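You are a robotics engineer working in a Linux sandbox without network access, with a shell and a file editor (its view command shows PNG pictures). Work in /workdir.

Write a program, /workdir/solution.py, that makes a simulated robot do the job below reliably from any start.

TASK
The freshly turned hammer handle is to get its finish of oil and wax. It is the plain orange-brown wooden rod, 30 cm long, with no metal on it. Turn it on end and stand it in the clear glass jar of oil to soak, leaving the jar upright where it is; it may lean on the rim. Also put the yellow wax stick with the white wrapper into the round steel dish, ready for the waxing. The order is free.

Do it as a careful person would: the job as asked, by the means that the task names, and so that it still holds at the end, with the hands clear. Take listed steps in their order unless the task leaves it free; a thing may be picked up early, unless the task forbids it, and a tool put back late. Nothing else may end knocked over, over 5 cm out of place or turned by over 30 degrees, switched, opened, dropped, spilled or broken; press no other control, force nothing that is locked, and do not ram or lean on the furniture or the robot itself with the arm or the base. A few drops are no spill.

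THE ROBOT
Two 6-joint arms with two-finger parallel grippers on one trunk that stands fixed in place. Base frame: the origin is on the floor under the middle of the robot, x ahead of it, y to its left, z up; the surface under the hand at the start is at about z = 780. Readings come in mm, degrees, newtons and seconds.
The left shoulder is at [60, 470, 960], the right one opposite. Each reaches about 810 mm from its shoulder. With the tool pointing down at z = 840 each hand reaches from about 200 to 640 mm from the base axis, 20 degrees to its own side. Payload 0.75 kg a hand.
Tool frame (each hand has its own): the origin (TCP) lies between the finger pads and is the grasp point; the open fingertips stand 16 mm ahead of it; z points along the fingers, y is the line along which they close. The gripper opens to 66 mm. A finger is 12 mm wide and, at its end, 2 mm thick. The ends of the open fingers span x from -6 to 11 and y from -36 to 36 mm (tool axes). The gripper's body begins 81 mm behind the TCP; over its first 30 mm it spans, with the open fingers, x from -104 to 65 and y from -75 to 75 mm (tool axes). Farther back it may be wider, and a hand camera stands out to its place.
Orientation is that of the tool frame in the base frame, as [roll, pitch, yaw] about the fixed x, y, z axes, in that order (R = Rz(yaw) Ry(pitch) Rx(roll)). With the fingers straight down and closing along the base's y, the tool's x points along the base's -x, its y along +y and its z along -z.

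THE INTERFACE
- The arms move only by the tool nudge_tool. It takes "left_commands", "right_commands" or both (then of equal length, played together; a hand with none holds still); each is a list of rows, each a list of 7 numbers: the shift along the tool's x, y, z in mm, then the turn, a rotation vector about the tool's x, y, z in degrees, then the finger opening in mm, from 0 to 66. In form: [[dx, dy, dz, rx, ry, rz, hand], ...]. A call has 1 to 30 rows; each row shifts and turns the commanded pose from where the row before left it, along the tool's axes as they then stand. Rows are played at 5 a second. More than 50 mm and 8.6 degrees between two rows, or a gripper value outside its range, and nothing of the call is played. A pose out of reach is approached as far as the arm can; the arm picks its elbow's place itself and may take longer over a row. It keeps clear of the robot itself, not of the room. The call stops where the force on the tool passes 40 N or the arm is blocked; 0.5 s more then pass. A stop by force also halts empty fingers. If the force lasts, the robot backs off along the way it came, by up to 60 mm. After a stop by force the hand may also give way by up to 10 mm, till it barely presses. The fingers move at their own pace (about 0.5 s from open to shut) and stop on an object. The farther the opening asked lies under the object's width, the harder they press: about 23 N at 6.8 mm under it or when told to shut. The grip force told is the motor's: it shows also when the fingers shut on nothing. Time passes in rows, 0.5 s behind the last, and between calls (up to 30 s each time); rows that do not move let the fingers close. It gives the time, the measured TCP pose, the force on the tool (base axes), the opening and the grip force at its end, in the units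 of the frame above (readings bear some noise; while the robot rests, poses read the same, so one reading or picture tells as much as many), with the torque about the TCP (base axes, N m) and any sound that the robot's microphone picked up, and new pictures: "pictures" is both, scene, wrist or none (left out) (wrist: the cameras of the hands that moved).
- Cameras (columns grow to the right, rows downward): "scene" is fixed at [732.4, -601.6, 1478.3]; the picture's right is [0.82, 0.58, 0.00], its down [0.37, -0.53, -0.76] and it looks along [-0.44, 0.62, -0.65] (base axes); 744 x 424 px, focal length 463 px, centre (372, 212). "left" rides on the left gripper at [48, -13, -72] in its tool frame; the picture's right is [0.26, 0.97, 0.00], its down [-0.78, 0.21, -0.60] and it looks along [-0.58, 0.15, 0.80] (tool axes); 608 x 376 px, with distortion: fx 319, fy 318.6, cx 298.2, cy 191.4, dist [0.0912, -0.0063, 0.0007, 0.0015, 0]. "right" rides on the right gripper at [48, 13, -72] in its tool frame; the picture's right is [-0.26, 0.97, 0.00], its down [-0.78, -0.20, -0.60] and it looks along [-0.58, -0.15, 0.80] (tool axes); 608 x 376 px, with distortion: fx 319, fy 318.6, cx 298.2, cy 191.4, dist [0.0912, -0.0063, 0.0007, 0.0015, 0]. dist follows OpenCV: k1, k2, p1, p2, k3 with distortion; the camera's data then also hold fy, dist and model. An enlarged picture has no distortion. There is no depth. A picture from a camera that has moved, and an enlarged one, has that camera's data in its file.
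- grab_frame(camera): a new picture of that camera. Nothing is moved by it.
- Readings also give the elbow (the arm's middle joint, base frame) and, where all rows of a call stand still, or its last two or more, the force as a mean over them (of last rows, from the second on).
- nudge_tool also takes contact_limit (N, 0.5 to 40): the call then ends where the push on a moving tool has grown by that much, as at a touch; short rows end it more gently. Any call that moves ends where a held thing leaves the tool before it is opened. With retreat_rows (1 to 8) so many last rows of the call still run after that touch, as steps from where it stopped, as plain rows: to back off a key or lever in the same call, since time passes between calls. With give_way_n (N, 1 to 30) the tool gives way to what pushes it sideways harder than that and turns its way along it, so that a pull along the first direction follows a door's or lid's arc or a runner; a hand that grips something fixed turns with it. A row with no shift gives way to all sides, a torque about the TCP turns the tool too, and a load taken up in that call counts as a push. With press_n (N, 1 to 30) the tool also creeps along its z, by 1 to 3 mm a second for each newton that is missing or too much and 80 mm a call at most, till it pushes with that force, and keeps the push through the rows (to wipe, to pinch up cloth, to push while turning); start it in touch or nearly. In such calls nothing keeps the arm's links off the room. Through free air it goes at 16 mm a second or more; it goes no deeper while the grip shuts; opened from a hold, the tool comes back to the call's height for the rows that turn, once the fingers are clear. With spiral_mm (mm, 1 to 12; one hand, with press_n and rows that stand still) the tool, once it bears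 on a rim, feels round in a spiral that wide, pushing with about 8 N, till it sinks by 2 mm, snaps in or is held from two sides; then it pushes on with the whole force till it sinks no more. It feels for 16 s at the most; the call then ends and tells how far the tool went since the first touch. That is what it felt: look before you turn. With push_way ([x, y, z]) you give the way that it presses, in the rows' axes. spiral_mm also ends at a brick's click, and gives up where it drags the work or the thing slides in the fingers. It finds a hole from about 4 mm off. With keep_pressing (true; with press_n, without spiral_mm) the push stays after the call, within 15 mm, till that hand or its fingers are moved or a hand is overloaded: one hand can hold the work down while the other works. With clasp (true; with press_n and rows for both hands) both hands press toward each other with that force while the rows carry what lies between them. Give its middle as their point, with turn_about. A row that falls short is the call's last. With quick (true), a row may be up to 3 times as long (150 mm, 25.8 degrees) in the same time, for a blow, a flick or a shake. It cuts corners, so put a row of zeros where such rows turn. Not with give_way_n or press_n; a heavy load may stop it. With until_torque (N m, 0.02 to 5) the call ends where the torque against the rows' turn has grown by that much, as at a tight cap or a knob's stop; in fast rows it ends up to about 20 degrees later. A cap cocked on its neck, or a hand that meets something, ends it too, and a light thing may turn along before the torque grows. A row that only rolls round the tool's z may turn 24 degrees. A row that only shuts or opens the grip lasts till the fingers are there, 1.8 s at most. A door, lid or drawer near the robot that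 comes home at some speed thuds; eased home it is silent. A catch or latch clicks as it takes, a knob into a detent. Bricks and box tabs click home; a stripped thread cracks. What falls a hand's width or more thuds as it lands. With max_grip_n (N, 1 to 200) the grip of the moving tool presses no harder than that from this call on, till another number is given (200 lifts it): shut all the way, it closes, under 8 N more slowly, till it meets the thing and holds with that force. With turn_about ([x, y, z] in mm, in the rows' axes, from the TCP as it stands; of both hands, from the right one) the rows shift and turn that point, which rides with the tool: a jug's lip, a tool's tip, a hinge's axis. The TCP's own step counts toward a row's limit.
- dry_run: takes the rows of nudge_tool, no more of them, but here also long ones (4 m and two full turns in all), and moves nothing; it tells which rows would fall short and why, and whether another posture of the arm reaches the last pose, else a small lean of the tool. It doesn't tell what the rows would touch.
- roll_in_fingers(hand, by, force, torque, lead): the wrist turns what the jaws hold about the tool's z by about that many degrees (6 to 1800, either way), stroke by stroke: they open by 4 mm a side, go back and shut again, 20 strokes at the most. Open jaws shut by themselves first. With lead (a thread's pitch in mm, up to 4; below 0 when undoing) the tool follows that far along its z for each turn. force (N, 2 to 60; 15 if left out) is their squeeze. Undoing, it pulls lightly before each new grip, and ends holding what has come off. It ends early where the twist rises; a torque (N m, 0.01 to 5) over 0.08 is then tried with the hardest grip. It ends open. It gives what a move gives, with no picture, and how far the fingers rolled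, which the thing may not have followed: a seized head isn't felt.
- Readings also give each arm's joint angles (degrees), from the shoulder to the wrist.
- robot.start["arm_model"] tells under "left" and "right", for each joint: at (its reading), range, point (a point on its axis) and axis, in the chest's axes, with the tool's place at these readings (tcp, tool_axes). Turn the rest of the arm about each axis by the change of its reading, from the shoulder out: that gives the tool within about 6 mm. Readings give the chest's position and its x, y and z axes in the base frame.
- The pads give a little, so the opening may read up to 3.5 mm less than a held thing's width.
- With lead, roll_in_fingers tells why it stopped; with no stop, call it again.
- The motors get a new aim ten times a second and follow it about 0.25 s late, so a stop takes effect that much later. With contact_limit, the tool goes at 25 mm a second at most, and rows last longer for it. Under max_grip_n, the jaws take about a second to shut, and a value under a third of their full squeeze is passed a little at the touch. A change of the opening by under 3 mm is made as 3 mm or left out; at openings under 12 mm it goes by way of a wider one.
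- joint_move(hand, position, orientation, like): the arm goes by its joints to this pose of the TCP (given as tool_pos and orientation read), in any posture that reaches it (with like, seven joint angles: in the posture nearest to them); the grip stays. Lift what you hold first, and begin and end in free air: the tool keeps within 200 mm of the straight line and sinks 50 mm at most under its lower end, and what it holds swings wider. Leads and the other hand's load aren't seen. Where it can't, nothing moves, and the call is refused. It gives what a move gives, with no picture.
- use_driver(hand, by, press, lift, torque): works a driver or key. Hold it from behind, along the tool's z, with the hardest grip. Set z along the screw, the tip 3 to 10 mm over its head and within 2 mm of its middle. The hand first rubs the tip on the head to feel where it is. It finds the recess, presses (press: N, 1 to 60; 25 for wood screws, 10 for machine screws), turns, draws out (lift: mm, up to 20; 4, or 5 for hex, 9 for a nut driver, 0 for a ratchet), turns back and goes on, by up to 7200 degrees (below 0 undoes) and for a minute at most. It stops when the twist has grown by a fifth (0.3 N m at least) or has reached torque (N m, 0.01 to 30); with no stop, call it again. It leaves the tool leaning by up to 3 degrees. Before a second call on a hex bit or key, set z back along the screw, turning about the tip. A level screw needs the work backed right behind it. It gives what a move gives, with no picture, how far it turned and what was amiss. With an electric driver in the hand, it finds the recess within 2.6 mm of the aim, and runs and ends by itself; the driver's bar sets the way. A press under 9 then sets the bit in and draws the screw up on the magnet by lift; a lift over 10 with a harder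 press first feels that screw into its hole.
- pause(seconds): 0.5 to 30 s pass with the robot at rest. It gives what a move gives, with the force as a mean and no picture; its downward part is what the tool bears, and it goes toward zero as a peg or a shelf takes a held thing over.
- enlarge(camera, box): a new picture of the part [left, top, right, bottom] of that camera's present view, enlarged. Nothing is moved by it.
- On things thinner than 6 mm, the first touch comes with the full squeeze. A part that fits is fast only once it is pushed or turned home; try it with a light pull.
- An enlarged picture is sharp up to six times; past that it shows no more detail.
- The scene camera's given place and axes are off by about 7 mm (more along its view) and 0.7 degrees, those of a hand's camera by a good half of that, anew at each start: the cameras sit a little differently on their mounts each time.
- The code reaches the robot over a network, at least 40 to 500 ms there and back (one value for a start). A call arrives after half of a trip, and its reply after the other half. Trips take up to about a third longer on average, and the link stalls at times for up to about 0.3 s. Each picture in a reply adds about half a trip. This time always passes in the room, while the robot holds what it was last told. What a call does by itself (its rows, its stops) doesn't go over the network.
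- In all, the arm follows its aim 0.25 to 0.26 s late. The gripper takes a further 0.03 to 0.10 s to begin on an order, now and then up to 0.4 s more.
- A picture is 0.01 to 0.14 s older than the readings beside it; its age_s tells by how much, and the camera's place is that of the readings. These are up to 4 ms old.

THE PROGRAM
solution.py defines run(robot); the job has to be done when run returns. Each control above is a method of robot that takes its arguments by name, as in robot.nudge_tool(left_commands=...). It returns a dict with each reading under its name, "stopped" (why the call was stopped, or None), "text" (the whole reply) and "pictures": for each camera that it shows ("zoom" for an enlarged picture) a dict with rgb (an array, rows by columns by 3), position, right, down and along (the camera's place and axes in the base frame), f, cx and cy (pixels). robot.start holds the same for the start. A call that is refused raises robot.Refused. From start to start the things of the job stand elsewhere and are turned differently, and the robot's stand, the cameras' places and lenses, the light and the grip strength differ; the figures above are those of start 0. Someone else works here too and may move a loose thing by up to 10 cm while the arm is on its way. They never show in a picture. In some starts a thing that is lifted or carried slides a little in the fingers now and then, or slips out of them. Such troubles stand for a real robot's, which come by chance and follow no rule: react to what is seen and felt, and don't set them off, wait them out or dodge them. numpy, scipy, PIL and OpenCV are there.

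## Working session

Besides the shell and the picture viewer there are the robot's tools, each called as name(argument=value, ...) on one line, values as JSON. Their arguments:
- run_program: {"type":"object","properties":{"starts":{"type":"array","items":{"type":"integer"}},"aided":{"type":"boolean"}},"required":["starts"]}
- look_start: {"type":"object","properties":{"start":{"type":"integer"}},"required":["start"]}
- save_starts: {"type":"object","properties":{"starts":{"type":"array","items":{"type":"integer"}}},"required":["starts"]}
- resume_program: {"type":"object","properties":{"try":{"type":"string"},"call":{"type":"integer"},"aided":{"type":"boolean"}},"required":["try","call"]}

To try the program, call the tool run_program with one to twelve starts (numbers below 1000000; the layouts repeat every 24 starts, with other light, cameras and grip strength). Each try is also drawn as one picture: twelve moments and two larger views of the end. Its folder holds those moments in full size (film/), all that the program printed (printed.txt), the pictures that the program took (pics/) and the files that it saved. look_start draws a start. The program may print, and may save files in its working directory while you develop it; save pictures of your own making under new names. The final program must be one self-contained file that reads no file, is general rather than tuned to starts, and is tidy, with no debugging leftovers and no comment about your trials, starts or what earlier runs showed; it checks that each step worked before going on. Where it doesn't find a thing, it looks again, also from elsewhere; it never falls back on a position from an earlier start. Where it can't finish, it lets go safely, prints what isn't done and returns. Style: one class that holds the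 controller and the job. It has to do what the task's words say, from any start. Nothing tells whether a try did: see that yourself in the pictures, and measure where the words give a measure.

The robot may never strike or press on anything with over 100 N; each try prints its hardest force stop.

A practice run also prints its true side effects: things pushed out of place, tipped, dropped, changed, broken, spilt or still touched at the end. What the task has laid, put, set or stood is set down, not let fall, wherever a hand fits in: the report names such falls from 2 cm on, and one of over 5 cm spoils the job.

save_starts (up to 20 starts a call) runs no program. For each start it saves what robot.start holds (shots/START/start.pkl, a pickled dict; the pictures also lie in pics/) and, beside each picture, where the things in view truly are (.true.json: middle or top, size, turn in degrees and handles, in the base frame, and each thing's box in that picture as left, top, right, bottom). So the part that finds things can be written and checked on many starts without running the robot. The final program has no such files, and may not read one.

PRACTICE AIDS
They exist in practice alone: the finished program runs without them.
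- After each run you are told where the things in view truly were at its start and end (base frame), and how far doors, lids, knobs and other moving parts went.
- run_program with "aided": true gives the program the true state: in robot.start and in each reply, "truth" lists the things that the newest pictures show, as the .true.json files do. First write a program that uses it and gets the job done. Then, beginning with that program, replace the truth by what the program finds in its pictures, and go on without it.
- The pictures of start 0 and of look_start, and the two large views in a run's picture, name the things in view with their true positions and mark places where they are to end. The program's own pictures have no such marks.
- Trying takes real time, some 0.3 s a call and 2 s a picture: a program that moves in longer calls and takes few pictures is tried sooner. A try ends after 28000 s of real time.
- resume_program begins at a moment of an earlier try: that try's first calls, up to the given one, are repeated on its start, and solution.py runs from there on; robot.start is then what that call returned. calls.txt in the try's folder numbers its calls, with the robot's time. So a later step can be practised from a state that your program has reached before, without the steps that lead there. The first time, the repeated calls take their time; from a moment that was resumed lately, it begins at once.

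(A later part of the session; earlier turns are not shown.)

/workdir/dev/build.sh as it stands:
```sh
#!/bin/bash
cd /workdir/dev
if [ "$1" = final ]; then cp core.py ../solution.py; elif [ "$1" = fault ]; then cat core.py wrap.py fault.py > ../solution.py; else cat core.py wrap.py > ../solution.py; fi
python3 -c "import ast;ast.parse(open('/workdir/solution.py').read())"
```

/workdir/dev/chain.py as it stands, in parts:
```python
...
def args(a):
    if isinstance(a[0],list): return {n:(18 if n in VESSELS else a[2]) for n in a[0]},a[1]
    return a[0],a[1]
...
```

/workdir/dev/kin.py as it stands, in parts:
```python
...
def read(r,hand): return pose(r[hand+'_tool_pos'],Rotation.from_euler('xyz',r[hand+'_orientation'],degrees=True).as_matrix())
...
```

run_program(starts=[360,361,362,363,364,365,366,367,368,369,370,371])

```text
start 360: the program ran to its end; ended at 240 s after 154 calls; force stops 0; side effects: none; picture: runs/040_start360/film.png
truly, at the start (base frame, mm): hammer handle middle [393.0, -220.0, 796.0], turned 0.0 degrees; jar of finishing oil middle [532.0, 104.0, 835.0], turned 59.0 degrees; wax stick middle [580.0, -40.0, 791.0], turned 70.0 degrees; steel oil dish middle [297.0, 132.0, 803.0], turned -40.0 degrees; centre punch middle [517.0, -278.0, 786.0], turned -86.0 degrees
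truly, at the end (base frame, mm): hammer handle middle [528.0, 102.0, 934.0], turned 75.0 degrees; jar of finishing oil middle [532.0, 104.0, 835.0], turned 59.0 degrees; wax stick middle [279.0, 129.0, 819.0], turned -16.0 degrees; steel oil dish middle [296.0, 131.0, 803.0], turned -42.0 degrees; centre punch middle [517.0, -278.0, 786.0], turned -86.0 degrees
truly, parts that move: caliper leg turns from 0 (shut) to 45 (open) degrees: 0 at the start, 0 to 0 on the way, 0 at the end; banjo lock lever turns from 0 (shut) to 50 (open) degrees: -0 at the start, -0 to -0 on the way, -0 at the end; tool rest lock lever turns from 0 (shut) to 90 (open) degrees: 0 at the start, 0 to 0 on the way, 0 at the end
Done: the wax is in the dish.
Done: the handle is in the jar.

start 361: the program ran to its end; ended at 181 s after 117 calls; force stops 0; side effects: none; picture: runs/040_start361/film.png
truly, at the start (base frame, mm): hammer handle middle [393.0, -220.0, 796.0], turned 0.0 degrees; jar of finishing oil middle [568.0, -36.0, 835.0], turned 113.0 degrees; wax stick middle [489.0, -180.0, 791.0], turned -16.0 degrees; steel oil dish middle [431.0, 149.0, 803.0], turned -83.0 degrees; centre punch middle [517.0, -278.0, 786.0], turned -86.0 degrees
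truly, at the end (base frame, mm): hammer handle middle [566.0, -34.0, 934.0], turned 34.0 degrees; jar of finishing oil middle [568.0, -36.0, 835.0], turned 113.0 degrees; wax stick middle [434.0, 153.0, 816.0], turned -120.0 degrees; steel oil dish middle [431.0, 149.0, 803.0], turned -83.0 degrees; coarse sanding block middle [530.0, -490.0, 795.0], turned -94.0 degrees; centre punch middle [517.0, -278.0, 786.0], turned -86.0 degrees
truly, parts that move: caliper leg turns from 0 (shut) to 45 (open) degrees: 0 at the start, 0 to 0 on the way, 0 at the end; banjo lock lever turns from 0 (shut) to 50 (open) degrees: -0 at the start, -0 to -0 on the way, -0 at the end
Done: the wax is in the dish.
Done: the handle is in the jar.

start 362: the program ran to its end; ended at 148 s after 131 calls; force stops 1, the hardest at 40 N; side effects: none; picture: runs/040_start362/film.png
truly, at the start (base frame, mm): hammer handle middle [393.0, -220.0, 796.0], turned 0.0 degrees; jar of finishing oil middle [491.0, 25.0, 835.0], turned 100.0 degrees; wax stick middle [581.0, -130.0, 791.0], turned -17.0 degrees; steel oil dish middle [396.0, 149.0, 803.0], turned 10.0 degrees; centre punch middle [517.0, -278.0, 786.0], turned -86.0 degrees
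truly, at the end (base frame, mm): hammer handle middle [488.0, 30.0, 934.0], turned 35.0 degrees; jar of finishing oil middle [491.0, 25.0, 835.0], turned 100.0 degrees; wax stick middle [393.0, 155.0, 816.0], turned -101.0 degrees; steel oil dish middle [396.0, 149.0, 803.0], turned 10.0 degrees; coarse sanding block middle [530.0, -490.0, 795.0], turned -94.0 degrees; centre punch middle [517.0, -278.0, 786.0], turned -86.0 degrees
truly, parts that move: caliper leg turns from 0 (shut) to 45 (open) degrees: 0 at the start, 0 to 0 on the way, 0 at the end
Setback: the right arm was stopped: stopped (right hand): the force on the tool passed its limit at 40 N (the readings are from after the stop); the commanded pose is now the measured one
Done: the wax is in the dish.
Done: the handle is in the jar.

start 363: the program ran to its end; ended at 181 s after 126 calls; force stops 0; side effects: none; picture: runs/040_start363/film.png
truly, at the start (base frame, mm): hammer handle middle [393.0, -170.0, 796.0], turned 0.0 degrees; jar of finishing oil middle [577.0, 80.0, 835.0], turned -138.0 degrees; wax stick middle [584.0, -53.0, 791.0], turned 49.0 degrees; steel oil dish middle [330.0, 113.0, 803.0], turned -9.0 degrees; centre punch middle [517.0, -228.0, 786.0], turned -86.0 degrees; caliper leg middle [596.0, -212.0, 784.0], turned to 0.0 degrees (shut 0.0, open 45.0)
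truly, at the end (base frame, mm): hammer handle middle [575.0, 79.0, 934.0], turned 48.0 degrees; jar of finishing oil middle [577.0, 80.0, 835.0], turned -138.0 degrees; wax stick middle [333.0, 116.0, 816.0], turned -132.0 degrees; steel oil dish middle [329.0, 112.0, 803.0], turned -8.0 degrees; coarse sanding block middle [530.0, -440.0, 795.0], turned -94.0 degrees; centre punch middle [517.0, -228.0, 786.0], turned -86.0 degrees
truly, parts that move: caliper leg turns from 0 (shut) to 45 (open) degrees: 0 at the start, 0 to 0 on the way, 0 at the end; banjo lock lever turns from 0 (shut) to 50 (open) degrees: -0 at the start, -0 to -0 on the way, -0 at the end; tool rest lock lever turns from 0 (shut) to 90 (open) degrees: 0 at the start, 0 to 0 on the way, 0 at the end
Done: the wax is in the dish.
Done: the handle is in the jar.

start 364: the program ran to its end; ended at 148 s after 115 calls; force stops 0; side effects: none; picture: runs/040_start364/film.png
truly, at the start (base frame, mm): hammer handle middle [393.0, -170.0, 796.0], turned 0.0 degrees; jar of finishing oil middle [565.0, 97.0, 835.0], turned 2.0 degrees; wax stick middle [516.0, -106.0, 791.0], turned 31.0 degrees; steel oil dish middle [315.0, 65.0, 803.0], turned -110.0 degrees; centre punch middle [517.0, -228.0, 786.0], turned -86.0 degrees
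truly, at the end (base frame, mm): hammer handle middle [568.0, 101.0, 934.0], turned 55.0 degrees; jar of finishing oil middle [565.0, 97.0, 835.0], turned 2.0 degrees; wax stick middle [315.0, 75.0, 817.0], turned -75.0 degrees; steel oil dish middle [315.0, 65.0, 803.0], turned -110.0 degrees; coarse sanding block middle [530.0, -440.0, 795.0], turned -94.0 degrees
truly, parts that move: caliper leg turns from 0 (shut) to 45 (open) degrees: 0 at the start, 0 to 0 on the way, 0 at the end; tool rest lock lever turns from 0 (shut) to 90 (open) degrees: 0 at the start, 0 to 0 on the way, 0 at the end
Done: the wax is in the dish.
Done: the handle is in the jar.

start 365: the program ran to its end; ended at 188 s after 148 calls; force stops 0; side effects: none; picture: runs/040_start365/film.png
truly, at the start (base frame, mm): hammer handle middle [393.0, -170.0, 796.0], turned 0.0 degrees; jar of finishing oil middle [539.0, 87.0, 835.0], turned -160.0 degrees; wax stick middle [543.0, -73.0, 791.0], turned -80.0 degrees; steel oil dish middle [450.0, 222.0, 803.0], turned 72.0 degrees; centre punch middle [517.0, -228.0, 786.0], turned -86.0 degrees; caliper leg middle [596.0, -211.0, 784.0], turned to 0.0 degrees (shut 0.0, open 45.0); outside calipers middle [645.0, -236.0, 781.0], turned -90.0 degrees
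truly, at the end (base frame, mm): hammer handle middle [539.0, 86.0, 934.0], turned 71.0 degrees; jar of finishing oil middle [539.0, 87.0, 835.0], turned -160.0 degrees; wax stick middle [457.0, 234.0, 818.0], turned -105.0 degrees; steel oil dish middle [450.0, 222.0, 803.0], turned 72.0 degrees; coarse sanding block middle [530.0, -440.0, 795.0], turned -94.0 degrees
truly, parts that move: caliper leg turns from 0 (shut) to 45 (open) degrees: 0 at the start, 0 to 0 on the way, 0 at the end; banjo lock lever turns from 0 (shut) to 50 (open) degrees: -0 at the start, -0 to -0 on the way, -0 at the end
Done: the wax is in the dish.
Done: the handle is in the jar.

start 366: the program ran to its end; ended at 144 s after 114 calls; force stops 0; side effects: none; picture: runs/040_start366/film.png
truly, at the start (base frame, mm): hammer handle middle [443.0, -120.0, 796.0], turned 0.0 degrees; jar of finishing oil middle [547.0, 140.0, 835.0], turned -125.0 degrees; wax stick middle [554.0, 9.0, 791.0], turned -28.0 degrees; steel oil dish middle [363.0, 217.0, 803.0], turned 46.0 degrees; centre punch middle [567.0, -178.0, 786.0], turned -86.0 degrees
truly, at the end (base frame, mm): hammer handle middle [545.0, 137.0, 934.0], turned 64.0 degrees; jar of finishing oil middle [547.0, 140.0, 835.0], turned -125.0 degrees; wax stick middle [353.0, 219.0, 817.0], turned 0.0 degrees; steel oil dish middle [363.0, 217.0, 803.0], turned 46.0 degrees
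truly, parts that move: caliper leg turns from 0 (shut) to 45 (open) degrees: 0 at the start, 0 to 0 on the way, 0 at the end; left bench drawer slides from 0 (shut) to 340 (open) mm: 0 at the start, 0 to 0 on the way, 0 at the end; right bench drawer slides from 0 (shut) to 340 (open) mm: 0 at the start, 0 to 0 on the way, 0 at the end
Done: the wax is in the dish.
Done: the handle is in the jar.

start 367: the program ran to its end; ended at 130 s after 111 calls; force stops 0; side effects: none; picture: runs/040_start367/film.png
truly, at the start (base frame, mm): hammer handle middle [393.0, -220.0, 796.0], turned 0.0 degrees; jar of finishing oil middle [568.0, -20.0, 835.0], turned 154.0 degrees; wax stick middle [531.0, -134.0, 791.0], turned -112.0 degrees; steel oil dish middle [408.0, 165.0, 803.0], turned 173.0 degrees; centre punch middle [517.0, -278.0, 786.0], turned -86.0 degrees; caliper leg middle [596.0, -262.0, 784.0], turned to 0.0 degrees (shut 0.0, open 45.0)
truly, at the end (base frame, mm): hammer handle middle [566.0, -20.0, 934.0], turned 34.0 degrees; jar of finishing oil middle [568.0, -20.0, 835.0], turned 154.0 degrees; wax stick middle [406.0, 167.0, 817.0], turned -112.0 degrees; steel oil dish middle [403.0, 160.0, 803.0], turned 172.0 degrees; coarse sanding block middle [530.0, -490.0, 795.0], turned -94.0 degrees; centre punch middle [517.0, -278.0, 786.0], turned -86.0 degrees
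truly, parts that move: caliper leg turns from 0 (shut) to 45 (open) degrees: 0 at the start, 0 to 0 on the way, 0 at the end; banjo lock lever turns from 0 (shut) to 50 (open) degrees: -0 at the start, -0 to -0 on the way, -0 at the end
Done: the wax is in the dish.
Done: the handle is in the jar.

start 368: the program ran to its end; ended at 163 s after 110 calls; force stops 0; side effects: none; picture: runs/040_start368/film.png
truly, at the start (base frame, mm): hammer handle middle [393.0, -220.0, 796.0], turned 0.0 degrees; jar of finishing oil middle [574.0, 76.0, 835.0], turned 132.0 degrees; wax stick middle [581.0, -108.0, 791.0], turned -27.0 degrees; steel oil dish middle [301.0, 169.0, 803.0], turned -1.0 degrees; centre punch middle [517.0, -278.0, 786.0], turned -86.0 degrees; caliper leg middle [596.0, -262.0, 784.0], turned to 0.0 degrees (shut 0.0, open 45.0); outside calipers middle [645.0, -286.0, 781.0], turned -90.0 degrees
truly, at the end (base frame, mm): hammer handle middle [570.0, 72.0, 934.0], turned 48.0 degrees; jar of finishing oil middle [574.0, 76.0, 835.0], turned 132.0 degrees; wax stick middle [302.0, 172.0, 816.0], turned -114.0 degrees; steel oil dish middle [300.0, 167.0, 803.0], turned -1.0 degrees; coarse sanding block middle [530.0, -490.0, 795.0], turned -94.0 degrees; centre punch middle [517.0, -278.0, 786.0], turned -86.0 degrees
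truly, parts that move: caliper leg turns from 0 (shut) to 45 (open) degrees: 0 at the start, 0 to 0 on the way, 0 at the end; banjo lock lever turns from 0 (shut) to 50 (open) degrees: -0 at the start, -0 to -0 on the way, -0 at the end; left bench drawer slides from 0 (shut) to 340 (open) mm: 0 at the start, 0 to 0 on the way, 0 at the end; tool rest lock lever turns from 0 (shut) to 90 (open) degrees: 0 at the start, 0 to 0 on the way, 0 at the end
Done: the wax is in the dish.
Done: the handle is in the jar.

start 369: the program ran to its end; ended at 205 s after 157 calls; force stops 0; side effects: none; picture: runs/040_start369/film.png
truly, at the start (base frame, mm): hammer handle middle [443.0, -170.0, 796.0], turned 0.0 degrees; jar of finishing oil middle [627.0, 145.0, 835.0], turned -152.0 degrees; wax stick middle [582.0, -45.0, 791.0], turned 177.0 degrees; steel oil dish middle [330.0, 55.0, 803.0], turned -12.0 degrees; centre punch middle [567.0, -228.0, 786.0], turned -86.0 degrees
truly, at the end (base frame, mm): hammer handle middle [625.0, 146.0, 934.0], turned -53.0 degrees; jar of finishing oil middle [627.0, 145.0, 835.0], turned -152.0 degrees; wax stick middle [330.0, 56.0, 816.0], turned 94.0 degrees; steel oil dish middle [329.0, 51.0, 803.0], turned -13.0 degrees
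truly, parts that move: caliper leg turns from 0 (shut) to 45 (open) degrees: 0 at the start, 0 to 0 on the way, 0 at the end; left bench drawer slides from 0 (shut) to 340 (open) mm: 0 at the start, 0 to 0 on the way, 0 at the end
Done: the wax is in the dish.
Done: the handle is in the jar.

start 370: the program ran to its end; ended at 139 s after 117 calls; force stops 0; side effects: none; picture: runs/040_start370/film.png
truly, at the start (base frame, mm): hammer handle middle [393.0, -170.0, 796.0], turned 0.0 degrees; jar of finishing oil middle [492.0, 182.0, 835.0], turned -155.0 degrees; wax stick middle [578.0, -69.0, 791.0], turned 66.0 degrees; steel oil dish middle [354.0, 194.0, 803.0], turned -128.0 degrees; centre punch middle [517.0, -228.0, 786.0], turned -86.0 degrees; caliper leg middle [596.0, -212.0, 784.0], turned to 0.0 degrees (shut 0.0, open 45.0)
truly, at the end (base frame, mm): hammer handle middle [481.0, 150.0, 927.0], turned 78.0 degrees; jar of finishing oil middle [492.0, 182.0, 835.0], turned -155.0 degrees; wax stick middle [354.0, 206.0, 818.0], turned 79.0 degrees; steel oil dish middle [354.0, 194.0, 803.0], turned -128.0 degrees; coarse sanding block middle [530.0, -440.0, 795.0], turned -94.0 degrees
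truly, parts that move: caliper leg turns from 0 (shut) to 45 (open) degrees: 0 at the start, 0 to 0 on the way, 0 at the end; banjo lock lever turns from 0 (shut) to 50 (open) degrees: -0 at the start, -0 to -0 on the way, -0 at the end; tool rest lock lever turns from 0 (shut) to 90 (open) degrees: 0 at the start, 0 to 0 on the way, 0 at the end
Done: the wax is in the dish.
Done: the handle is in the jar.

start 371: the program ran to its end; ended at 136 s after 113 calls; force stops 0; side effects: none; picture: runs/040_start371/film.png
truly, at the start (base frame, mm): hammer handle middle [393.0, -170.0, 796.0], turned 0.0 degrees; jar of finishing oil middle [585.0, 51.0, 835.0], turned 84.0 degrees; wax stick middle [484.0, -107.0, 791.0], turned 5.0 degrees; steel oil dish middle [425.0, 112.0, 803.0], turned 55.0 degrees; centre punch middle [517.0, -228.0, 786.0], turned -86.0 degrees; caliper leg middle [596.0, -212.0, 784.0], turned to 0.0 degrees (shut 0.0, open 45.0); coarse sanding block middle [530.0, -440.0, 795.0], turned -94.0 degrees
truly, at the end (base frame, mm): hammer handle middle [582.0, 53.0, 934.0], turned 40.0 degrees; jar of finishing oil middle [585.0, 51.0, 835.0], turned 84.0 degrees; wax stick middle [432.0, 118.0, 817.0], turned 44.0 degrees; steel oil dish middle [425.0, 112.0, 803.0], turned 55.0 degrees; coarse sanding block middle [530.0, -440.0, 795.0], turned -94.0 degrees; centre punch middle [517.0, -228.0, 786.0], turned -86.0 degrees
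truly, parts that move: caliper leg turns from 0 (shut) to 45 (open) degrees: 0 at the start, 0 to 0 on the way, 0 at the end; tool rest lock lever turns from 0 (shut) to 90 (open) degrees: 0 at the start, 0 to 0 on the way, 0 at the end; banjo lock lever turns from 0 (shut) to 50 (open) degrees: -0 at the start, -0 to -0 on the way, -0 at the end
Done: the wax is in the dish.
Done: the handle is in the jar.
```

```bash
cd /workdir/runs/040_start362 && grep -n -B14 -A22 -i "stopped" log.txt | cut -c1-200 | head -90
```

```text
29-   #26 push r [1.5 0.8 7.1] [-0.  0. -0.] got [ 1.2  0.8 14.1] [0.  0.1 0.2] F [-31.9 -18.9   0.7] gap 44.2 z 811.9
30-   #27 push r [ 0.1 -0.  -3.5] [-0.  0. -0.] got [ 0.8  0.6 -3.3] [0. 0. 0.] F [-32.3 -18.8   1.2] gap 44.2 z 808.6
31-   #28 push r [-0.5 -0.6 -3.7] [-0.  0. -0.] got [-0.8 -0.7 -7.4] [-0.1  0.1 -0.1] F [15.6 10.5  1.9] gap 44.2 z 801.2
32-   #29 push r [0.1 0.  1.8] [-0.  0. -0.] got [-0.2 -0.2 -0.1] [-0.1  0.   0. ] F [-8.9 -5.8  0.1] gap 44.2 z 801.1
33-   #30 fingers r 0 -> 24.3 27.3
34-   #31 push r [ -2.7 -10.5  57.5] [-0.2  0.3 -0.2] got [ -6.5 -13.8  34.4] [-1.4  2.3 -0.1] F [ 6.2  3.  -7.8] gap 24.3 z 835.6
35-   #32 push r [ 3.8  3.3 23.1] [ 1.2 -2.  -0. ] got [ 5.3  3.  25.4] [ 1.1 -1.8 -0.4] F [21.6 10.9 -3.5] gap 24.3 z 861.0
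36-PUT
37-[11] #35 refresh() -> False: s:d 0.87/1.00 s:j 0.74/1.00 s:h 0.93/0.92 s:h 0.60/1.00
38-   #35 fingers l 66.0 -> 65.9 0.1
39-   #36 swing l [ 86.2  15.8 105.7 -42.3  67.7 117.5] -> [-0.2 -2.1  0.6  0.5  0.3 -0.3] at [211.1 110.4 935.9] gap 65.9 t 36.5
40-[12] #38 look({'dish': 18}, ['scene', 'left'], False) -> True: s:d 0.91/1.00 l:d 0.80/1.00 l:d 0.39/1.00 l:d 0.21/0.88
41-      bias l [ 5.8 16.   5.5] [-2.1 -0.8  0.5] r [ 0.9 12.  -6.5] [-0.6 -2.7 -5.8]
42-      held [-13.1   0.   10.5] axis [-100.    -0.     0.3] rel [ 187.8 -288.1   72. ] dir [ 95.7 -28.9  -0.7]
43:   #39 stopped: stopped (right hand): the force on the tool passed its limit at 40 N (the readings are fro
44:SETBACK RuntimeError('the right arm was stopped: stopped (right hand): the force on the tool passed its limit at 40 N (the readings are from after the stop); the commanded pose is now the measured 
45-PUT
46-[13] #42 refresh() -> False: s:d 0.90/1.00 s:j 0.74/1.00 s:h 0.94/0.91 s:h 0.67/0.93
47-   #42 fingers l 66.0 -> 65.9 0.0
48-[14] #44 look({'dish': 18}, ['scene', 'left'], False) -> True: s:d 0.94/1.00 l:d 0.80/1.00
49-      bias l [ 5.8 15.6  5.3] [-2.1 -0.9  0.6] r [ 0.9 12.  -6.5] [-0.6 -2.7 -5.8]
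50-      held [-13.1   0.   10.5] axis [-100.    -0.     0.3] rel [ 183.1 -283.4   80.7] dir [ 95.1 -30.8   0.7]
51-   refused joint_move it found no way there; nothing moved
52-   #44 swing r [ 49.1  44.7  38.   16.6  24.9 139.9] -> [-18.2  10.8  -2.   -7.1  56.4 -86.5] at [ 564.1 -118.9  871.1] gap 24.3 t 38.7
53-   refused joint_move it found no way there; nothing moved
54-   #44 swing r [ 46.4  41.   35.   36.1  17.1 114.5] -> [-15.5  14.5   1.  -26.6  64.2 -61.1] at [ 564.1 -118.9  871.1] gap 24.3 t 38.7
55-   refused joint_move it found no way there; nothing moved
56-   #44 swing r [ 44.6  49.4  35.   25.2  21.  121.6] -> [-13.7   6.1   1.  -15.7  60.3 -68.2] at [ 564.1 -118.9  871.1] gap 24.3 t 38.7
57-   #45 swing r [ 41.9  27.6  65.6  25.4  78.7 134.3] -> [-0.1  0.7 -0.8 -0.5  0.3 -0.2] at [395.5 -48.5 993.5] gap 24.3 t 43.5
58-   #46 swing r [ 54.3  34.5  41.   26.4  46.7 114.6] -> [-0.2 -1.7  0.8 -0.1  0.6  0.1] at [ 399.6  120.9 1161.8] gap 24.3 t 45.0
59-   #47 swing r [ 58.4  50.9  47.4  20.7  37.6 157.6] -> [-0.2 -1.5 -0.6  0.   0.8 -0.7] at [396.9 166.3 938.9] gap 24.3 t 46.3
60-[15] #50 look({'wax': 60, 'dish': 18}, ['scene', 'left', 'right'], False) -> True: s:w 0.44/0.34 s:d 0.89/0.65 l:w 0.74/0.84 l:d 0.81/1.00 r:w 0.48/0.56 r:d 0.18/0.07 r:d 0.11/0.21 r:d 0.15/0.06
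61-      bias l [ 5.7 17.9  7. ] [-1.6 -0.5  1.1] r [-7.9 14.  -6.2] [ 4.3 -1.3 -6. ]
62-      held [-14.8  -0.   14.3] axis [-99.6   0.   -8.5] rel [ -6.4   6.5 138.2] dir [-16.4 -71.9 -67.6]
63-      berth [-13.3 -75.4 -64.3] cost [3.2 3.2]
64-   #51 push r [ 6.8 -0.3 -1.3] [-2.9 -1.7  0.9] got [ 5.1 -1.2 -7.5] [-3.  -1.1  0.4] F [-18.4 -30.2  -3.6] gap 24.3 z 931.7
65-   #52 push r [2.6 0.9 0. ] [ 0. -0.  0.] got [ 1.   1.6 -0.3] [-0.3  0.1  0.1] F [-15.7 -25.1  -3.2] gap 24.3 z 931.4
66-[16] #55 look({'wax': 60, 'dish': 18}, ['scene', 'left', 'right'], False) -> True: s:w 0.51/0.45 s:d 0.90/0.63 l:w 0.68/0.81 l:d 0.80/1.00 r:w 0.55/0.51 r:d 0.18/0.07
```

View /workdir/runs/040_start362/film.png

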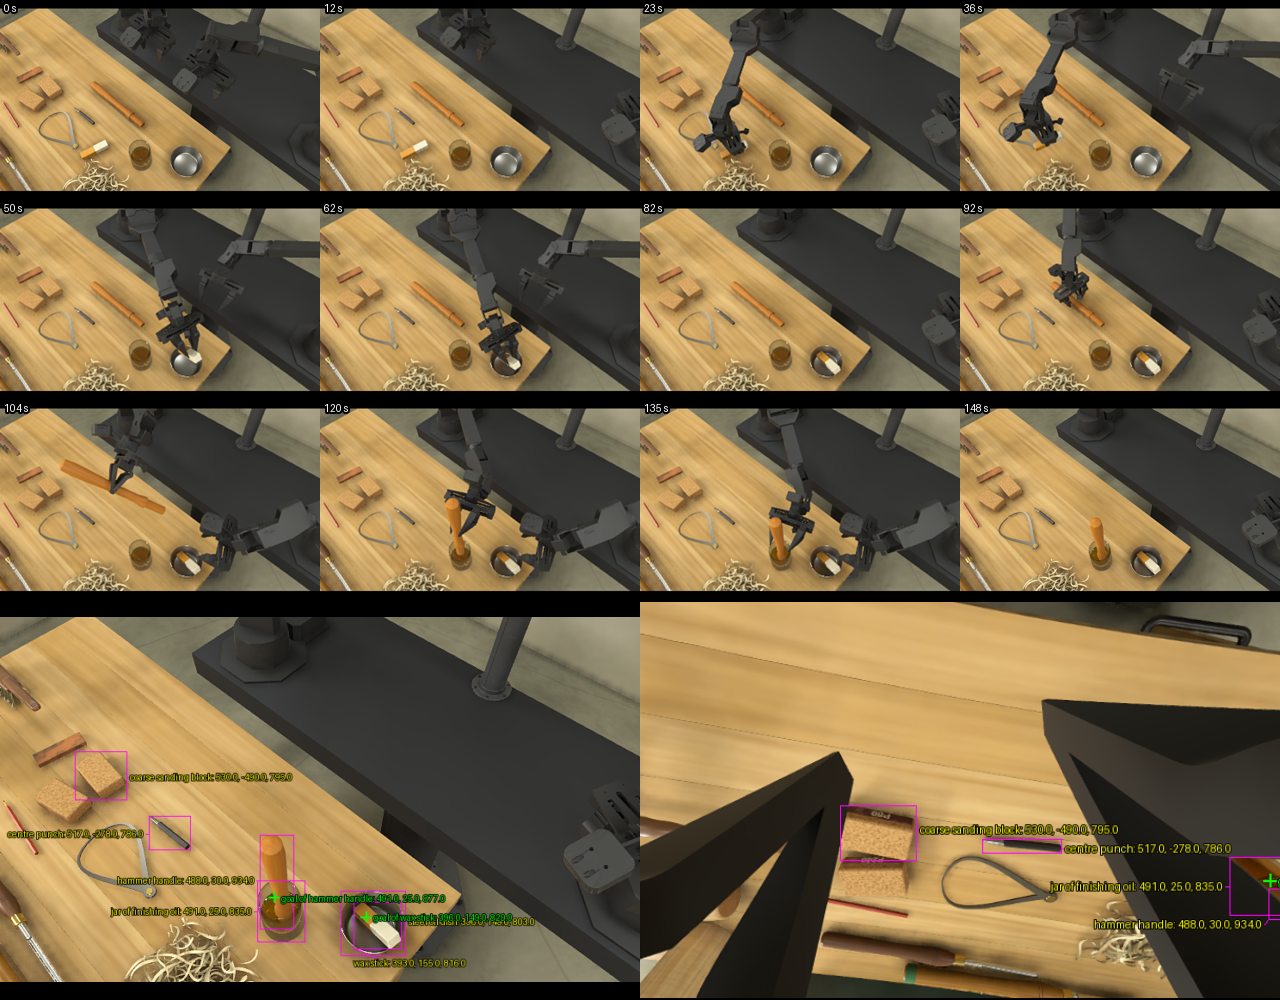

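run_program(starts=[372,373,374,375,376,377,378,379,380,381,382,383])

```text
start 372: the program ran to its end; ended at 254 s after 149 calls; force stops 0; side effects: none; picture: runs/041_start372/film.png
truly, at the start (base frame, mm): hammer handle middle [393.0, -170.0, 796.0], turned 0.0 degrees; jar of finishing oil middle [513.0, 13.0, 835.0], turned 100.0 degrees; wax stick middle [640.0, -104.0, 791.0], turned 7.0 degrees; steel oil dish middle [382.0, 209.0, 803.0], turned -28.0 degrees; centre punch middle [517.0, -228.0, 786.0], turned -86.0 degrees
truly, at the end (base frame, mm): hammer handle middle [513.0, 12.0, 934.0], turned 36.0 degrees; jar of finishing oil middle [513.0, 13.0, 835.0], turned 100.0 degrees; wax stick middle [373.0, 205.0, 817.0], turned 16.0 degrees; steel oil dish middle [382.0, 209.0, 803.0], turned -28.0 degrees; coarse sanding block middle [530.0, -440.0, 795.0], turned -94.0 degrees
truly, parts that move: caliper leg turns from 0 (shut) to 45 (open) degrees: 0 at the start, 0 to 0 on the way, 0 at the end; banjo lock lever turns from 0 (shut) to 50 (open) degrees: -0 at the start, -0 to -0 on the way, -0 at the end
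Done: the wax is in the dish.
Done: the handle is in the jar.

start 373: the program ran to its end; ended at 274 s after 183 calls; force stops 0; side effects: none; picture: runs/041_start373/film.png
truly, at the start (base frame, mm): hammer handle middle [393.0, -270.0, 796.0], turned 0.0 degrees; jar of finishing oil middle [630.0, -21.0, 835.0], turned 161.0 degrees; wax stick middle [606.0, -133.0, 791.0], turned 48.0 degrees; steel oil dish middle [452.0, 104.0, 803.0], turned 118.0 degrees; centre punch middle [517.0, -328.0, 786.0], turned -86.0 degrees
truly, at the end (base frame, mm): hammer handle middle [631.0, -10.0, 934.0], turned 34.0 degrees; jar of finishing oil middle [631.0, -21.0, 835.0], turned 161.0 degrees; wax stick middle [455.0, 93.0, 818.0], turned 120.0 degrees; steel oil dish middle [452.0, 104.0, 803.0], turned 118.0 degrees; centre punch middle [517.0, -328.0, 786.0], turned -86.0 degrees; coarse sanding block middle [530.0, -540.0, 795.0], turned -94.0 degrees
truly, parts that move: caliper leg turns from 0 (shut) to 45 (open) degrees: 0 at the start, 0 to 0 on the way, -0 at the end; banjo lock lever turns from 0 (shut) to 50 (open) degrees: -0 at the start, -0 to -0 on the way, -0 at the end; tool rest lock lever turns from 0 (shut) to 90 (open) degrees: 0 at the start, 0 to 0 on the way, 0 at the end; tool rest turns from -25 (shut) to 25 (open) degrees: 0 at the start, 0 to 0 on the way, 0 at the end; tool rest post slides from -24 (shut) to 25 (open) mm: -0 at the start, -0 to -0 on the way, -0 at the end
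Done: the wax is in the dish.
Done: the handle is in the jar.

start 374: the program ran to its end; ended at 145 s after 112 calls; force stops 0; side effects: none; picture: runs/041_start374/film.png
truly, at the start (base frame, mm): hammer handle middle [393.0, -170.0, 796.0], turned 0.0 degrees; jar of finishing oil middle [537.0, 80.0, 835.0], turned -165.0 degrees; wax stick middle [491.0, -49.0, 791.0], turned -39.0 degrees; steel oil dish middle [479.0, 226.0, 803.0], turned 65.0 degrees; centre punch middle [517.0, -228.0, 786.0], turned -86.0 degrees
truly, at the end (base frame, mm): hammer handle middle [536.0, 78.0, 934.0], turned 47.0 degrees; jar of finishing oil middle [537.0, 80.0, 835.0], turned -165.0 degrees; wax stick middle [474.0, 226.0, 816.0], turned -5.0 degrees; steel oil dish middle [479.0, 226.0, 803.0], turned 65.0 degrees; coarse sanding block middle [530.0, -440.0, 795.0], turned -94.0 degrees
truly, parts that move: caliper leg turns from 0 (shut) to 45 (open) degrees: 0 at the start, 0 to 0 on the way, 0 at the end
Done: the wax is in the dish.
Done: the handle is in the jar.

start 375: the program ran to its end; ended at 155 s after 119 calls; force stops 0; side effects: none; picture: runs/041_start375/film.png
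truly, at the start (base frame, mm): hammer handle middle [393.0, -120.0, 796.0], turned 0.0 degrees; jar of finishing oil middle [536.0, 225.0, 835.0], turned 14.0 degrees; wax stick middle [484.0, 3.0, 791.0], turned -75.0 degrees; steel oil dish middle [306.0, 159.0, 803.0], turned -14.0 degrees; centre punch middle [517.0, -178.0, 786.0], turned -86.0 degrees; caliper leg middle [596.0, -162.0, 784.0], turned to 0.0 degrees (shut 0.0, open 45.0)
truly, at the end (base frame, mm): hammer handle middle [533.0, 193.0, 928.0], turned 61.0 degrees; jar of finishing oil middle [536.0, 224.0, 835.0], turned 13.0 degrees; wax stick middle [307.0, 168.0, 817.0], turned -87.0 degrees; steel oil dish middle [305.0, 161.0, 803.0], turned -14.0 degrees; coarse sanding block middle [530.0, -390.0, 795.0], turned -94.0 degrees
truly, parts that move: caliper leg turns from 0 (shut) to 45 (open) degrees: 0 at the start, 0 to 0 on the way, 0 at the end
Done: the wax is in the dish.
Done: the handle is in the jar.

start 376: the program ran to its end; ended at 152 s after 116 calls; force stops 0; side effects: none; picture: runs/041_start376/film.png
truly, at the start (base frame, mm): hammer handle middle [393.0, -220.0, 796.0], turned 0.0 degrees; jar of finishing oil middle [517.0, 138.0, 835.0], turned -140.0 degrees; wax stick middle [537.0, -172.0, 791.0], turned 5.0 degrees; steel oil dish middle [360.0, 65.0, 803.0], turned 108.0 degrees; centre punch middle [517.0, -278.0, 786.0], turned -86.0 degrees
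truly, at the end (base frame, mm): hammer handle middle [498.0, 110.0, 927.0], turned 69.0 degrees; jar of finishing oil middle [517.0, 138.0, 835.0], turned -140.0 degrees; wax stick middle [364.0, 77.0, 818.0], turned -105.0 degrees; steel oil dish middle [360.0, 65.0, 803.0], turned 108.0 degrees; coarse sanding block middle [530.0, -490.0, 795.0], turned -94.0 degrees; centre punch middle [517.0, -278.0, 786.0], turned -86.0 degrees
truly, parts that move: caliper leg turns from 0 (shut) to 45 (open) degrees: 0 at the start, 0 to 0 on the way, 0 at the end; banjo lock lever turns from 0 (shut) to 50 (open) degrees: -0 at the start, -0 to -0 on the way, -0 at the end; tool rest lock lever turns from 0 (shut) to 90 (open) degrees: 0 at the start, 0 to 0 on the way, 0 at the end
Done: the wax is in the dish.
Done: the handle is in the jar.

start 377: the program ran to its end; ended at 171 s after 122 calls; force stops 0; side effects: none; picture: runs/041_start377/film.png
truly, at the start (base frame, mm): hammer handle middle [393.0, -170.0, 796.0], turned 0.0 degrees; jar of finishing oil middle [622.0, 52.0, 835.0], turned 178.0 degrees; wax stick middle [519.0, -89.0, 791.0], turned 167.0 degrees; steel oil dish middle [412.0, 168.0, 803.0], turned 94.0 degrees; centre punch middle [517.0, -228.0, 786.0], turned -86.0 degrees; caliper leg middle [596.0, -212.0, 784.0], turned to 0.0 degrees (shut 0.0, open 45.0)
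truly, at the end (base frame, mm): hammer handle middle [621.0, 47.0, 934.0], turned 60.0 degrees; jar of finishing oil middle [622.0, 52.0, 835.0], turned 178.0 degrees; wax stick middle [417.0, 172.0, 816.0], turned -135.0 degrees; steel oil dish middle [412.0, 168.0, 803.0], turned 94.0 degrees; coarse sanding block middle [530.0, -440.0, 795.0], turned -94.0 degrees
truly, parts that move: caliper leg turns from 0 (shut) to 45 (open) degrees: 0 at the start, 0 to 0 on the way, 0 at the end; left bench drawer slides from 0 (shut) to 340 (open) mm: 0 at the start, 0 to 0 on the way, 0 at the end; banjo lock lever turns from 0 (shut) to 50 (open) degrees: -0 at the start, -0 to -0 on the way, -0 at the end; right bench drawer slides from 0 (shut) to 340 (open) mm: 0 at the start, 0 to 0 on the way, 0 at the end; tool rest lock lever turns from 0 (shut) to 90 (open) degrees: 0 at the start, 0 to 0 on the way, 0 at the end; tool rest turns from -25 (shut) to 25 (open) degrees: 0 at the start, 0 to 0 on the way, 0 at the end; tool rest post slides from -24 (shut) to 25 (open) mm: -0 at the start, -0 to -0 on the way, -0 at the end
Done: the wax is in the dish.
Done: the handle is in the jar.

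start 378: the program ran to its end; ended at 236 s after 156 calls; force stops 0; side effects: none; picture: runs/041_start378/film.png
truly, at the start (base frame, mm): hammer handle middle [393.0, -120.0, 796.0], turned 0.0 degrees; jar of finishing oil middle [584.0, 78.0, 835.0], turned 26.0 degrees; wax stick middle [506.0, -69.0, 791.0], turned 29.0 degrees; steel oil dish middle [457.0, 219.0, 803.0], turned 103.0 degrees; centre punch middle [517.0, -178.0, 786.0], turned -86.0 degrees
truly, at the end (base frame, mm): hammer handle middle [581.0, 76.0, 934.0], turned 56.0 degrees; jar of finishing oil middle [584.0, 78.0, 835.0], turned 26.0 degrees; wax stick middle [451.0, 209.0, 818.0], turned 88.0 degrees; steel oil dish middle [457.0, 219.0, 803.0], turned 103.0 degrees; coarse sanding block middle [530.0, -390.0, 795.0], turned -94.0 degrees
truly, parts that move: caliper leg turns from 0 (shut) to 45 (open) degrees: 0 at the start, 0 to 0 on the way, 0 at the end; tool rest lock lever turns from 0 (shut) to 90 (open) degrees: 0 at the start, 0 to 0 on the way, 0 at the end; banjo lock lever turns from 0 (shut) to 50 (open) degrees: -0 at the start, -0 to -0 on the way, -0 at the end
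Done: the wax is in the dish.
Done: the handle is in the jar.

start 379: the program ran to its end; ended at 156 s after 121 calls; force stops 0; side effects: none; picture: runs/041_start379/film.png
truly, at the start (base frame, mm): hammer handle middle [393.0, -120.0, 796.0], turned 0.0 degrees; jar of finishing oil middle [524.0, 106.0, 835.0], turned -173.0 degrees; wax stick middle [528.0, 23.0, 791.0], turned -14.0 degrees; steel oil dish middle [338.0, 211.0, 803.0], turned -70.0 degrees; centre punch middle [517.0, -178.0, 786.0], turned -86.0 degrees; caliper leg middle [596.0, -162.0, 784.0], turned to 0.0 degrees (shut 0.0, open 45.0)
truly, at the end (base frame, mm): hammer handle middle [524.0, 104.0, 934.0], turned 73.0 degrees; jar of finishing oil middle [524.0, 106.0, 835.0], turned -173.0 degrees; wax stick middle [333.0, 210.0, 816.0], turned -1.0 degrees; steel oil dish middle [338.0, 211.0, 803.0], turned -70.0 degrees; coarse sanding block middle [530.0, -390.0, 795.0], turned -94.0 degrees
truly, parts that move: caliper leg turns from 0 (shut) to 45 (open) degrees: 0 at the start, 0 to 0 on the way, 0 at the end; tool rest lock lever turns from 0 (shut) to 90 (open) degrees: 0 at the start, 0 to 0 on the way, 0 at the end
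Done: the wax is in the dish.
Done: the handle is in the jar.

start 380: the program ran to its end; ended at 248 s after 172 calls; force stops 0; side effects: none; picture: runs/041_start380/film.png
truly, at the start (base frame, mm): hammer handle middle [393.0, -120.0, 796.0], turned 0.0 degrees; jar of finishing oil middle [593.0, 148.0, 835.0], turned -46.0 degrees; wax stick middle [573.0, -20.0, 791.0], turned 66.0 degrees; steel oil dish middle [366.0, 170.0, 803.0], turned 110.0 degrees; centre punch middle [517.0, -178.0, 786.0], turned -86.0 degrees; caliper leg middle [596.0, -162.0, 784.0], turned to 0.0 degrees (shut 0.0, open 45.0)
truly, at the end (base frame, mm): hammer handle middle [563.0, 154.0, 929.0], turned -23.0 degrees; jar of finishing oil middle [593.0, 148.0, 835.0], turned -46.0 degrees; wax stick middle [330.0, 205.0, 817.0], turned 75.0 degrees; steel oil dish middle [323.0, 198.0, 803.0], turned 108.0 degrees
truly, parts that move: caliper leg turns from 0 (shut) to 45 (open) degrees: 0 at the start, 0 to 0 on the way, 0 at the end; left bench drawer slides from 0 (shut) to 340 (open) mm: 0 at the start, 0 to 0 on the way, 0 at the end; banjo lock lever turns from 0 (shut) to 50 (open) degrees: -0 at the start, -0 to -0 on the way, -0 at the end; tool rest lock lever turns from 0 (shut) to 90 (open) degrees: 0 at the start, 0 to 0 on the way, 0 at the end
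Done: the wax is in the dish.
Done: the handle is in the jar.

start 381: the program ran to its end; ended at 235 s after 175 calls; force stops 0; side effects: none; picture: runs/041_start381/film.png
truly, at the start (base frame, mm): hammer handle middle [393.0, -170.0, 796.0], turned 0.0 degrees; jar of finishing oil middle [615.0, 16.0, 835.0], turned -159.0 degrees; wax stick middle [517.0, -11.0, 791.0], turned -118.0 degrees; steel oil dish middle [333.0, 189.0, 803.0], turned -2.0 degrees; centre punch middle [517.0, -228.0, 786.0], turned -86.0 degrees; caliper leg middle [596.0, -212.0, 784.0], turned to 0.0 degrees (shut 0.0, open 45.0)
truly, at the end (base frame, mm): hammer handle middle [610.0, -8.0, 934.0], turned 59.0 degrees; jar of finishing oil middle [615.0, 16.0, 835.0], turned -159.0 degrees; wax stick middle [337.0, 197.0, 817.0], turned -107.0 degrees; steel oil dish middle [333.0, 189.0, 803.0], turned -2.0 degrees; coarse sanding block middle [530.0, -440.0, 795.0], turned -94.0 degrees
truly, parts that move: caliper leg turns from 0 (shut) to 45 (open) degrees: 0 at the start, 0 to 0 on the way, 0 at the end; tool rest lock lever turns from 0 (shut) to 90 (open) degrees: 0 at the start, 0 to 0 on the way, 0 at the end; banjo lock lever turns from 0 (shut) to 50 (open) degrees: -0 at the start, -0 to -0 on the way, -0 at the end; tool rest post slides from -24 (shut) to 25 (open) mm: -0 at the start, -0 to -0 on the way, -0 at the end; tool rest turns from -25 (shut) to 25 (open) degrees: 0 at the start, 0 to 0 on the way, 0 at the end
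Done: the wax is in the dish.
Done: the handle is in the jar.

start 382: the program ran to its end; ended at 154 s after 111 calls; force stops 0; side effects: none; picture: runs/041_start382/film.png
truly, at the start (base frame, mm): hammer handle middle [393.0, -220.0, 796.0], turned 0.0 degrees; jar of finishing oil middle [498.0, 91.0, 835.0], turned -80.0 degrees; wax stick middle [525.0, -147.0, 791.0], turned -171.0 degrees; steel oil dish middle [356.0, 60.0, 803.0], turned -129.0 degrees; centre punch middle [517.0, -278.0, 786.0], turned -86.0 degrees
truly, at the end (base frame, mm): hammer handle middle [500.0, 87.0, 934.0], turned 51.0 degrees; jar of finishing oil middle [498.0, 91.0, 835.0], turned -80.0 degrees; wax stick middle [368.0, 62.0, 818.0], turned -170.0 degrees; steel oil dish middle [356.0, 60.0, 803.0], turned -129.0 degrees; centre punch middle [517.0, -278.0, 786.0], turned -86.0 degrees; coarse sanding block middle [530.0, -490.0, 795.0], turned -94.0 degrees
truly, parts that move: caliper leg turns from 0 (shut) to 45 (open) degrees: 0 at the start, 0 to 0 on the way, 0 at the end
Done: the wax is in the dish.
Done: the handle is in the jar.

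start 383: the program ran to its end; ended at 176 s after 117 calls; force stops 0; side effects: none; picture: runs/041_start383/film.png
truly, at the start (base frame, mm): hammer handle middle [393.0, -220.0, 796.0], turned 0.0 degrees; jar of finishing oil middle [604.0, 17.0, 835.0], turned -55.0 degrees; wax stick middle [519.0, -95.0, 791.0], turned -35.0 degrees; steel oil dish middle [298.0, 174.0, 803.0], turned 31.0 degrees; centre punch middle [517.0, -278.0, 786.0], turned -86.0 degrees
truly, at the end (base frame, mm): hammer handle middle [604.0, 13.0, 934.0], turned 34.0 degrees; jar of finishing oil middle [604.0, 17.0, 835.0], turned -55.0 degrees; wax stick middle [299.0, 177.0, 816.0], turned -92.0 degrees; steel oil dish middle [298.0, 172.0, 803.0], turned 30.0 degrees; coarse sanding block middle [530.0, -490.0, 795.0], turned -94.0 degrees; centre punch middle [517.0, -278.0, 786.0], turned -86.0 degrees
truly, parts that move: caliper leg turns from 0 (shut) to 45 (open) degrees: 0 at the start, 0 to 0 on the way, 0 at the end; tool rest lock lever turns from 0 (shut) to 90 (open) degrees: 0 at the start, 0 to 0 on the way, 0 at the end; banjo lock lever turns from 0 (shut) to 50 (open) degrees: -0 at the start, -0 to -0 on the way, -0 at the end; tool rest post slides from -24 (shut) to 25 (open) mm: -0 at the start, -0 to -0 on the way, -0 at the end
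Done: the wax is in the dish.
Done: the handle is in the jar.
```

```bash
cd /workdir/runs/041_start380 && grep -n -E "find\(|refresh|      at |GRASP|PUT|SET DOWN|SETBACK|LAY" log.txt | cut -c1-200 | head -50
```

```text
3:[2] #4 find('dish', None) -> None: s:d 0.94/1.00
4:      at [366.7 171.7 780. ] [100.   0.   0.] False
5:[3] #6 find('wax', None) -> None: s:w 0.86/1.00 s:w 0.13/1.00 s:w 0.22/1.00 s:w 0.20/1.00 s:w 0.21/1.00
6:      at [576.3 -16.  791. ] [40.5 91.4  0. ] False
7:[4] #7 find('jar', None) -> None: s:j 0.72/1.00
8:      at [595.6 153.3 780. ] [100.   0.   0.] False
9:[5] #9 find('handle', None) -> None: s:h 0.99/1.00 s:h 0.72/1.00 s:h 0.10/1.00 s:h 0.10/1.00
10:      at [ 395.2 -117.9  796.3] [ -2.4 100.    0. ] False
15:GRASP wax right at -26 tilt 30 lean -12 x1.0 flip 0 5.4s
19:[8] #18 refresh() -> False: s:w 0.82/0.87 s:w 0.32/1.00 s:h 0.99/1.00 s:h 0.72/1.00
32:PUT
33:[11] #31 refresh() -> False: s:h 0.99/0.97 s:h 0.65/0.89
35:LAY [460.  40.] [  0. 100.]
37:SET DOWN
50:[12] #46 find('dish', None) -> None: s:d 0.92/1.00
51:      at [366.7 172.2 780. ] [100.   0.   0.] False
52:[13] #48 find('wax', None) -> None: s:w 0.91/1.00 s:w 0.08/1.00 s:w 0.22/1.00 s:w 0.20/1.00 s:w 0.21/1.00
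53:      at [457.1  44.4 791. ] [ -2.1 100.    0. ] False
54:[14] #49 find('jar', None) -> None: s:j 0.71/1.00
55:      at [595.4 153.  780. ] [100.   0.   0.] False
56:[15] #51 find('handle', None) -> None: s:h 0.99/1.00 s:h 0.72/1.00 s:h 0.09/1.00 s:h 0.10/1.00
57:      at [ 395.2 -117.9  796.3] [ -2.4 100.    0. ] False
58:GRASP wax left at 0 tilt -20 lean 0 x1.0 flip 0 5.1s
62:[16] #58 refresh() -> False: s:d 0.92/1.00 s:j 0.71/1.00 s:h 0.99/1.00 s:h 0.73/1.00 s:w 0.89/1.00 s:w 0.06/1.00
75:PUT
76:[19] #72 find('dish', None) -> None: s:d 0.11/1.00 s:d 0.93/1.00
77:      at [323.3 198.7 780. ] [100.   0.   0.] False
78:[20] #74 refresh() -> True: s:d 0.11/1.00 s:d 0.93/1.00 s:j 0.68/0.92 s:h 0.99/1.00 s:h 0.66/1.00
111:SET DOWN
125:[27] #117 find('jar', None) -> None: s:j 0.72/1.00
126:      at [595.5 153.3 780. ] [100.   0.   0.] False
127:[28] #119 find('handle', None) -> None: s:h 0.99/1.00 s:h 0.73/1.00 s:h 0.09/1.00 s:h 0.10/1.00
128:      at [ 395.2 -117.9  796.3] [ -2.4 100.    0. ] False
129:GRASP handle left at 30 tilt -30 lean 0 x-1.0 flip 0 1.9s
132:[29] #124 refresh() -> False: s:j 0.72/1.00 s:h 1.00/1.00 s:h 0.72/1.00
145:PUT
146:[32] #136 refresh() -> False: s:j 0.71/1.00
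175:SET DOWN
```

View /workdir/runs/041_start380/film.png

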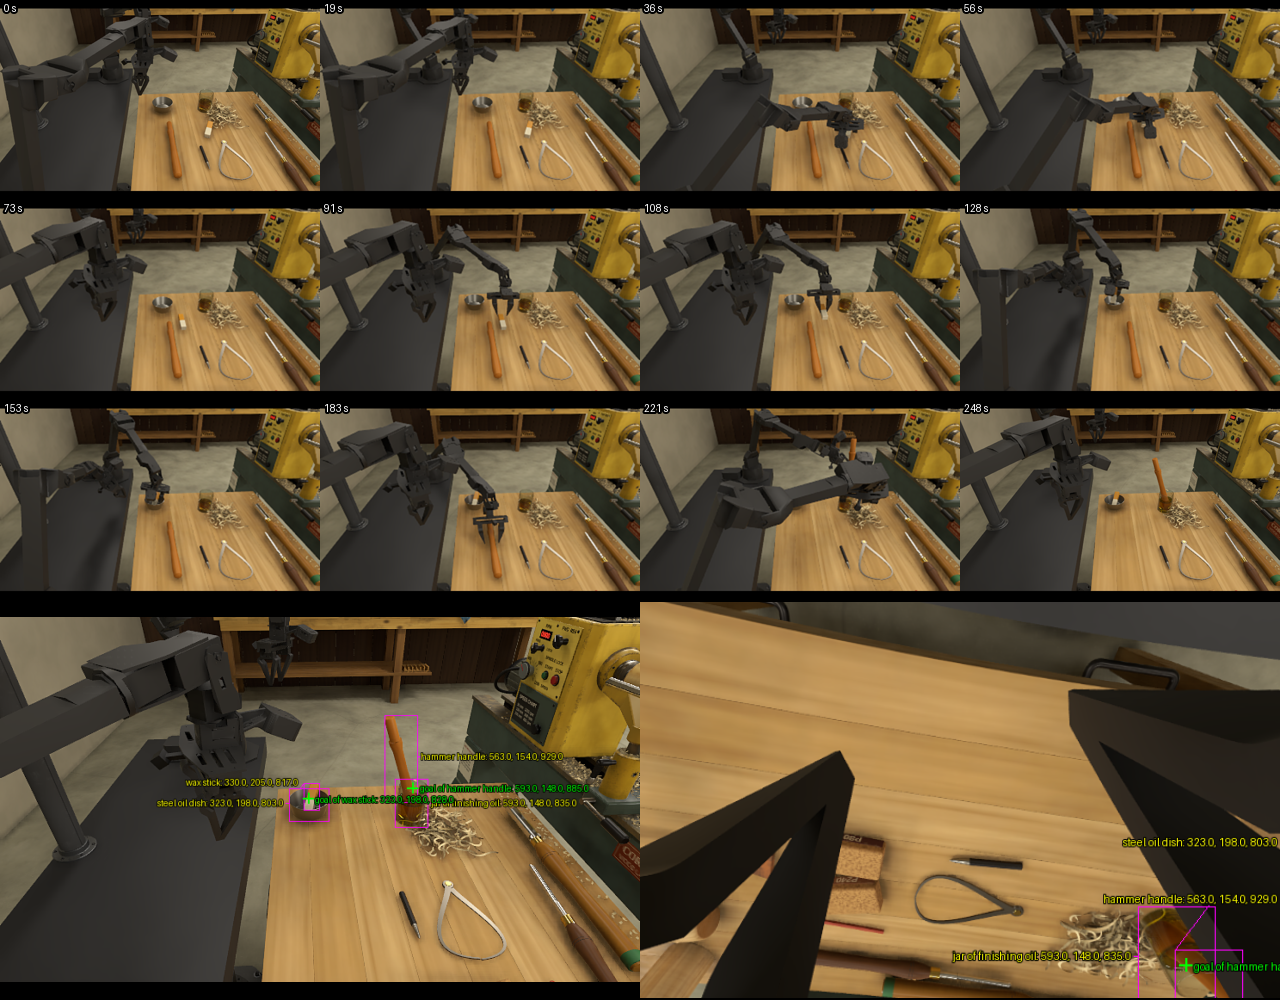

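```bash
cd /workdir/dev && cp core.py core_v12.py && python3 - <<'E'
import ast,re,collections
src=open('core.py').read()
t=ast.parse(src)
names=collections.Counter(re.findall(r'[A-Za-z_]\w*',src))
for n in ast.walk(t):
    if isinstance(n,(ast.FunctionDef,ast.ClassDef)) and names[n.name]<2: print('unused def',n.name)
for n in t.body:
    if isinstance(n,ast.Assign):
        for x in ast.walk(n.targets[0]):
            if isinstance(x,ast.Name) and names[x.id]<2: print('unused const',x.id)
    if isinstance(n,(ast.Import,ast.ImportFrom)):
        for a in n.names:
            if names[(a.asname or a.name)]<2: print('unused import',a.name)
# unused locals / args
for f in ast.walk(t):
    if isinstance(f,ast.FunctionDef):
        stores={x.id for x in ast.walk(f) if isinstance(x,ast.Name) and isinstance(x.ctx,ast.Store)}|{a.arg for a in f.args.args}
        loads={x.id for x in ast.walk(f) if isinstance(x,ast.Name) and isinstance(x.ctx,ast.Load)}
        u=stores-loads-{'_','self'}
        if u: print(f.name,u)
# attributes set but never read
st={x.attr for x in ast.walk(t) if isinstance(x,ast.Attribute) and isinstance(x.ctx,ast.Store)}
kw={k.arg for c in ast.walk(t) if isinstance(c,ast.Call) and getattr(c.func,'id','')=='SimpleNamespace' for k in c.keywords if k.arg}
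ld={x.attr for x in ast.walk(t) if isinstance(x,ast.Attribute) and isinstance(x.ctx,ast.Load)}
print('attrs never read',(st|kw)-ld)
E
grep -n -i -E "truth|debug|open\(|pickle|trial|start [0-9]|earlier|TODO" core.py; grep -c "print(" core.py; awk 'length>100' core.py | wc -l; ./build.sh final && cmp core.py ../solution.py && echo final built
```

```text
unused def __init__
attrs never read set()
5
0
final built
```

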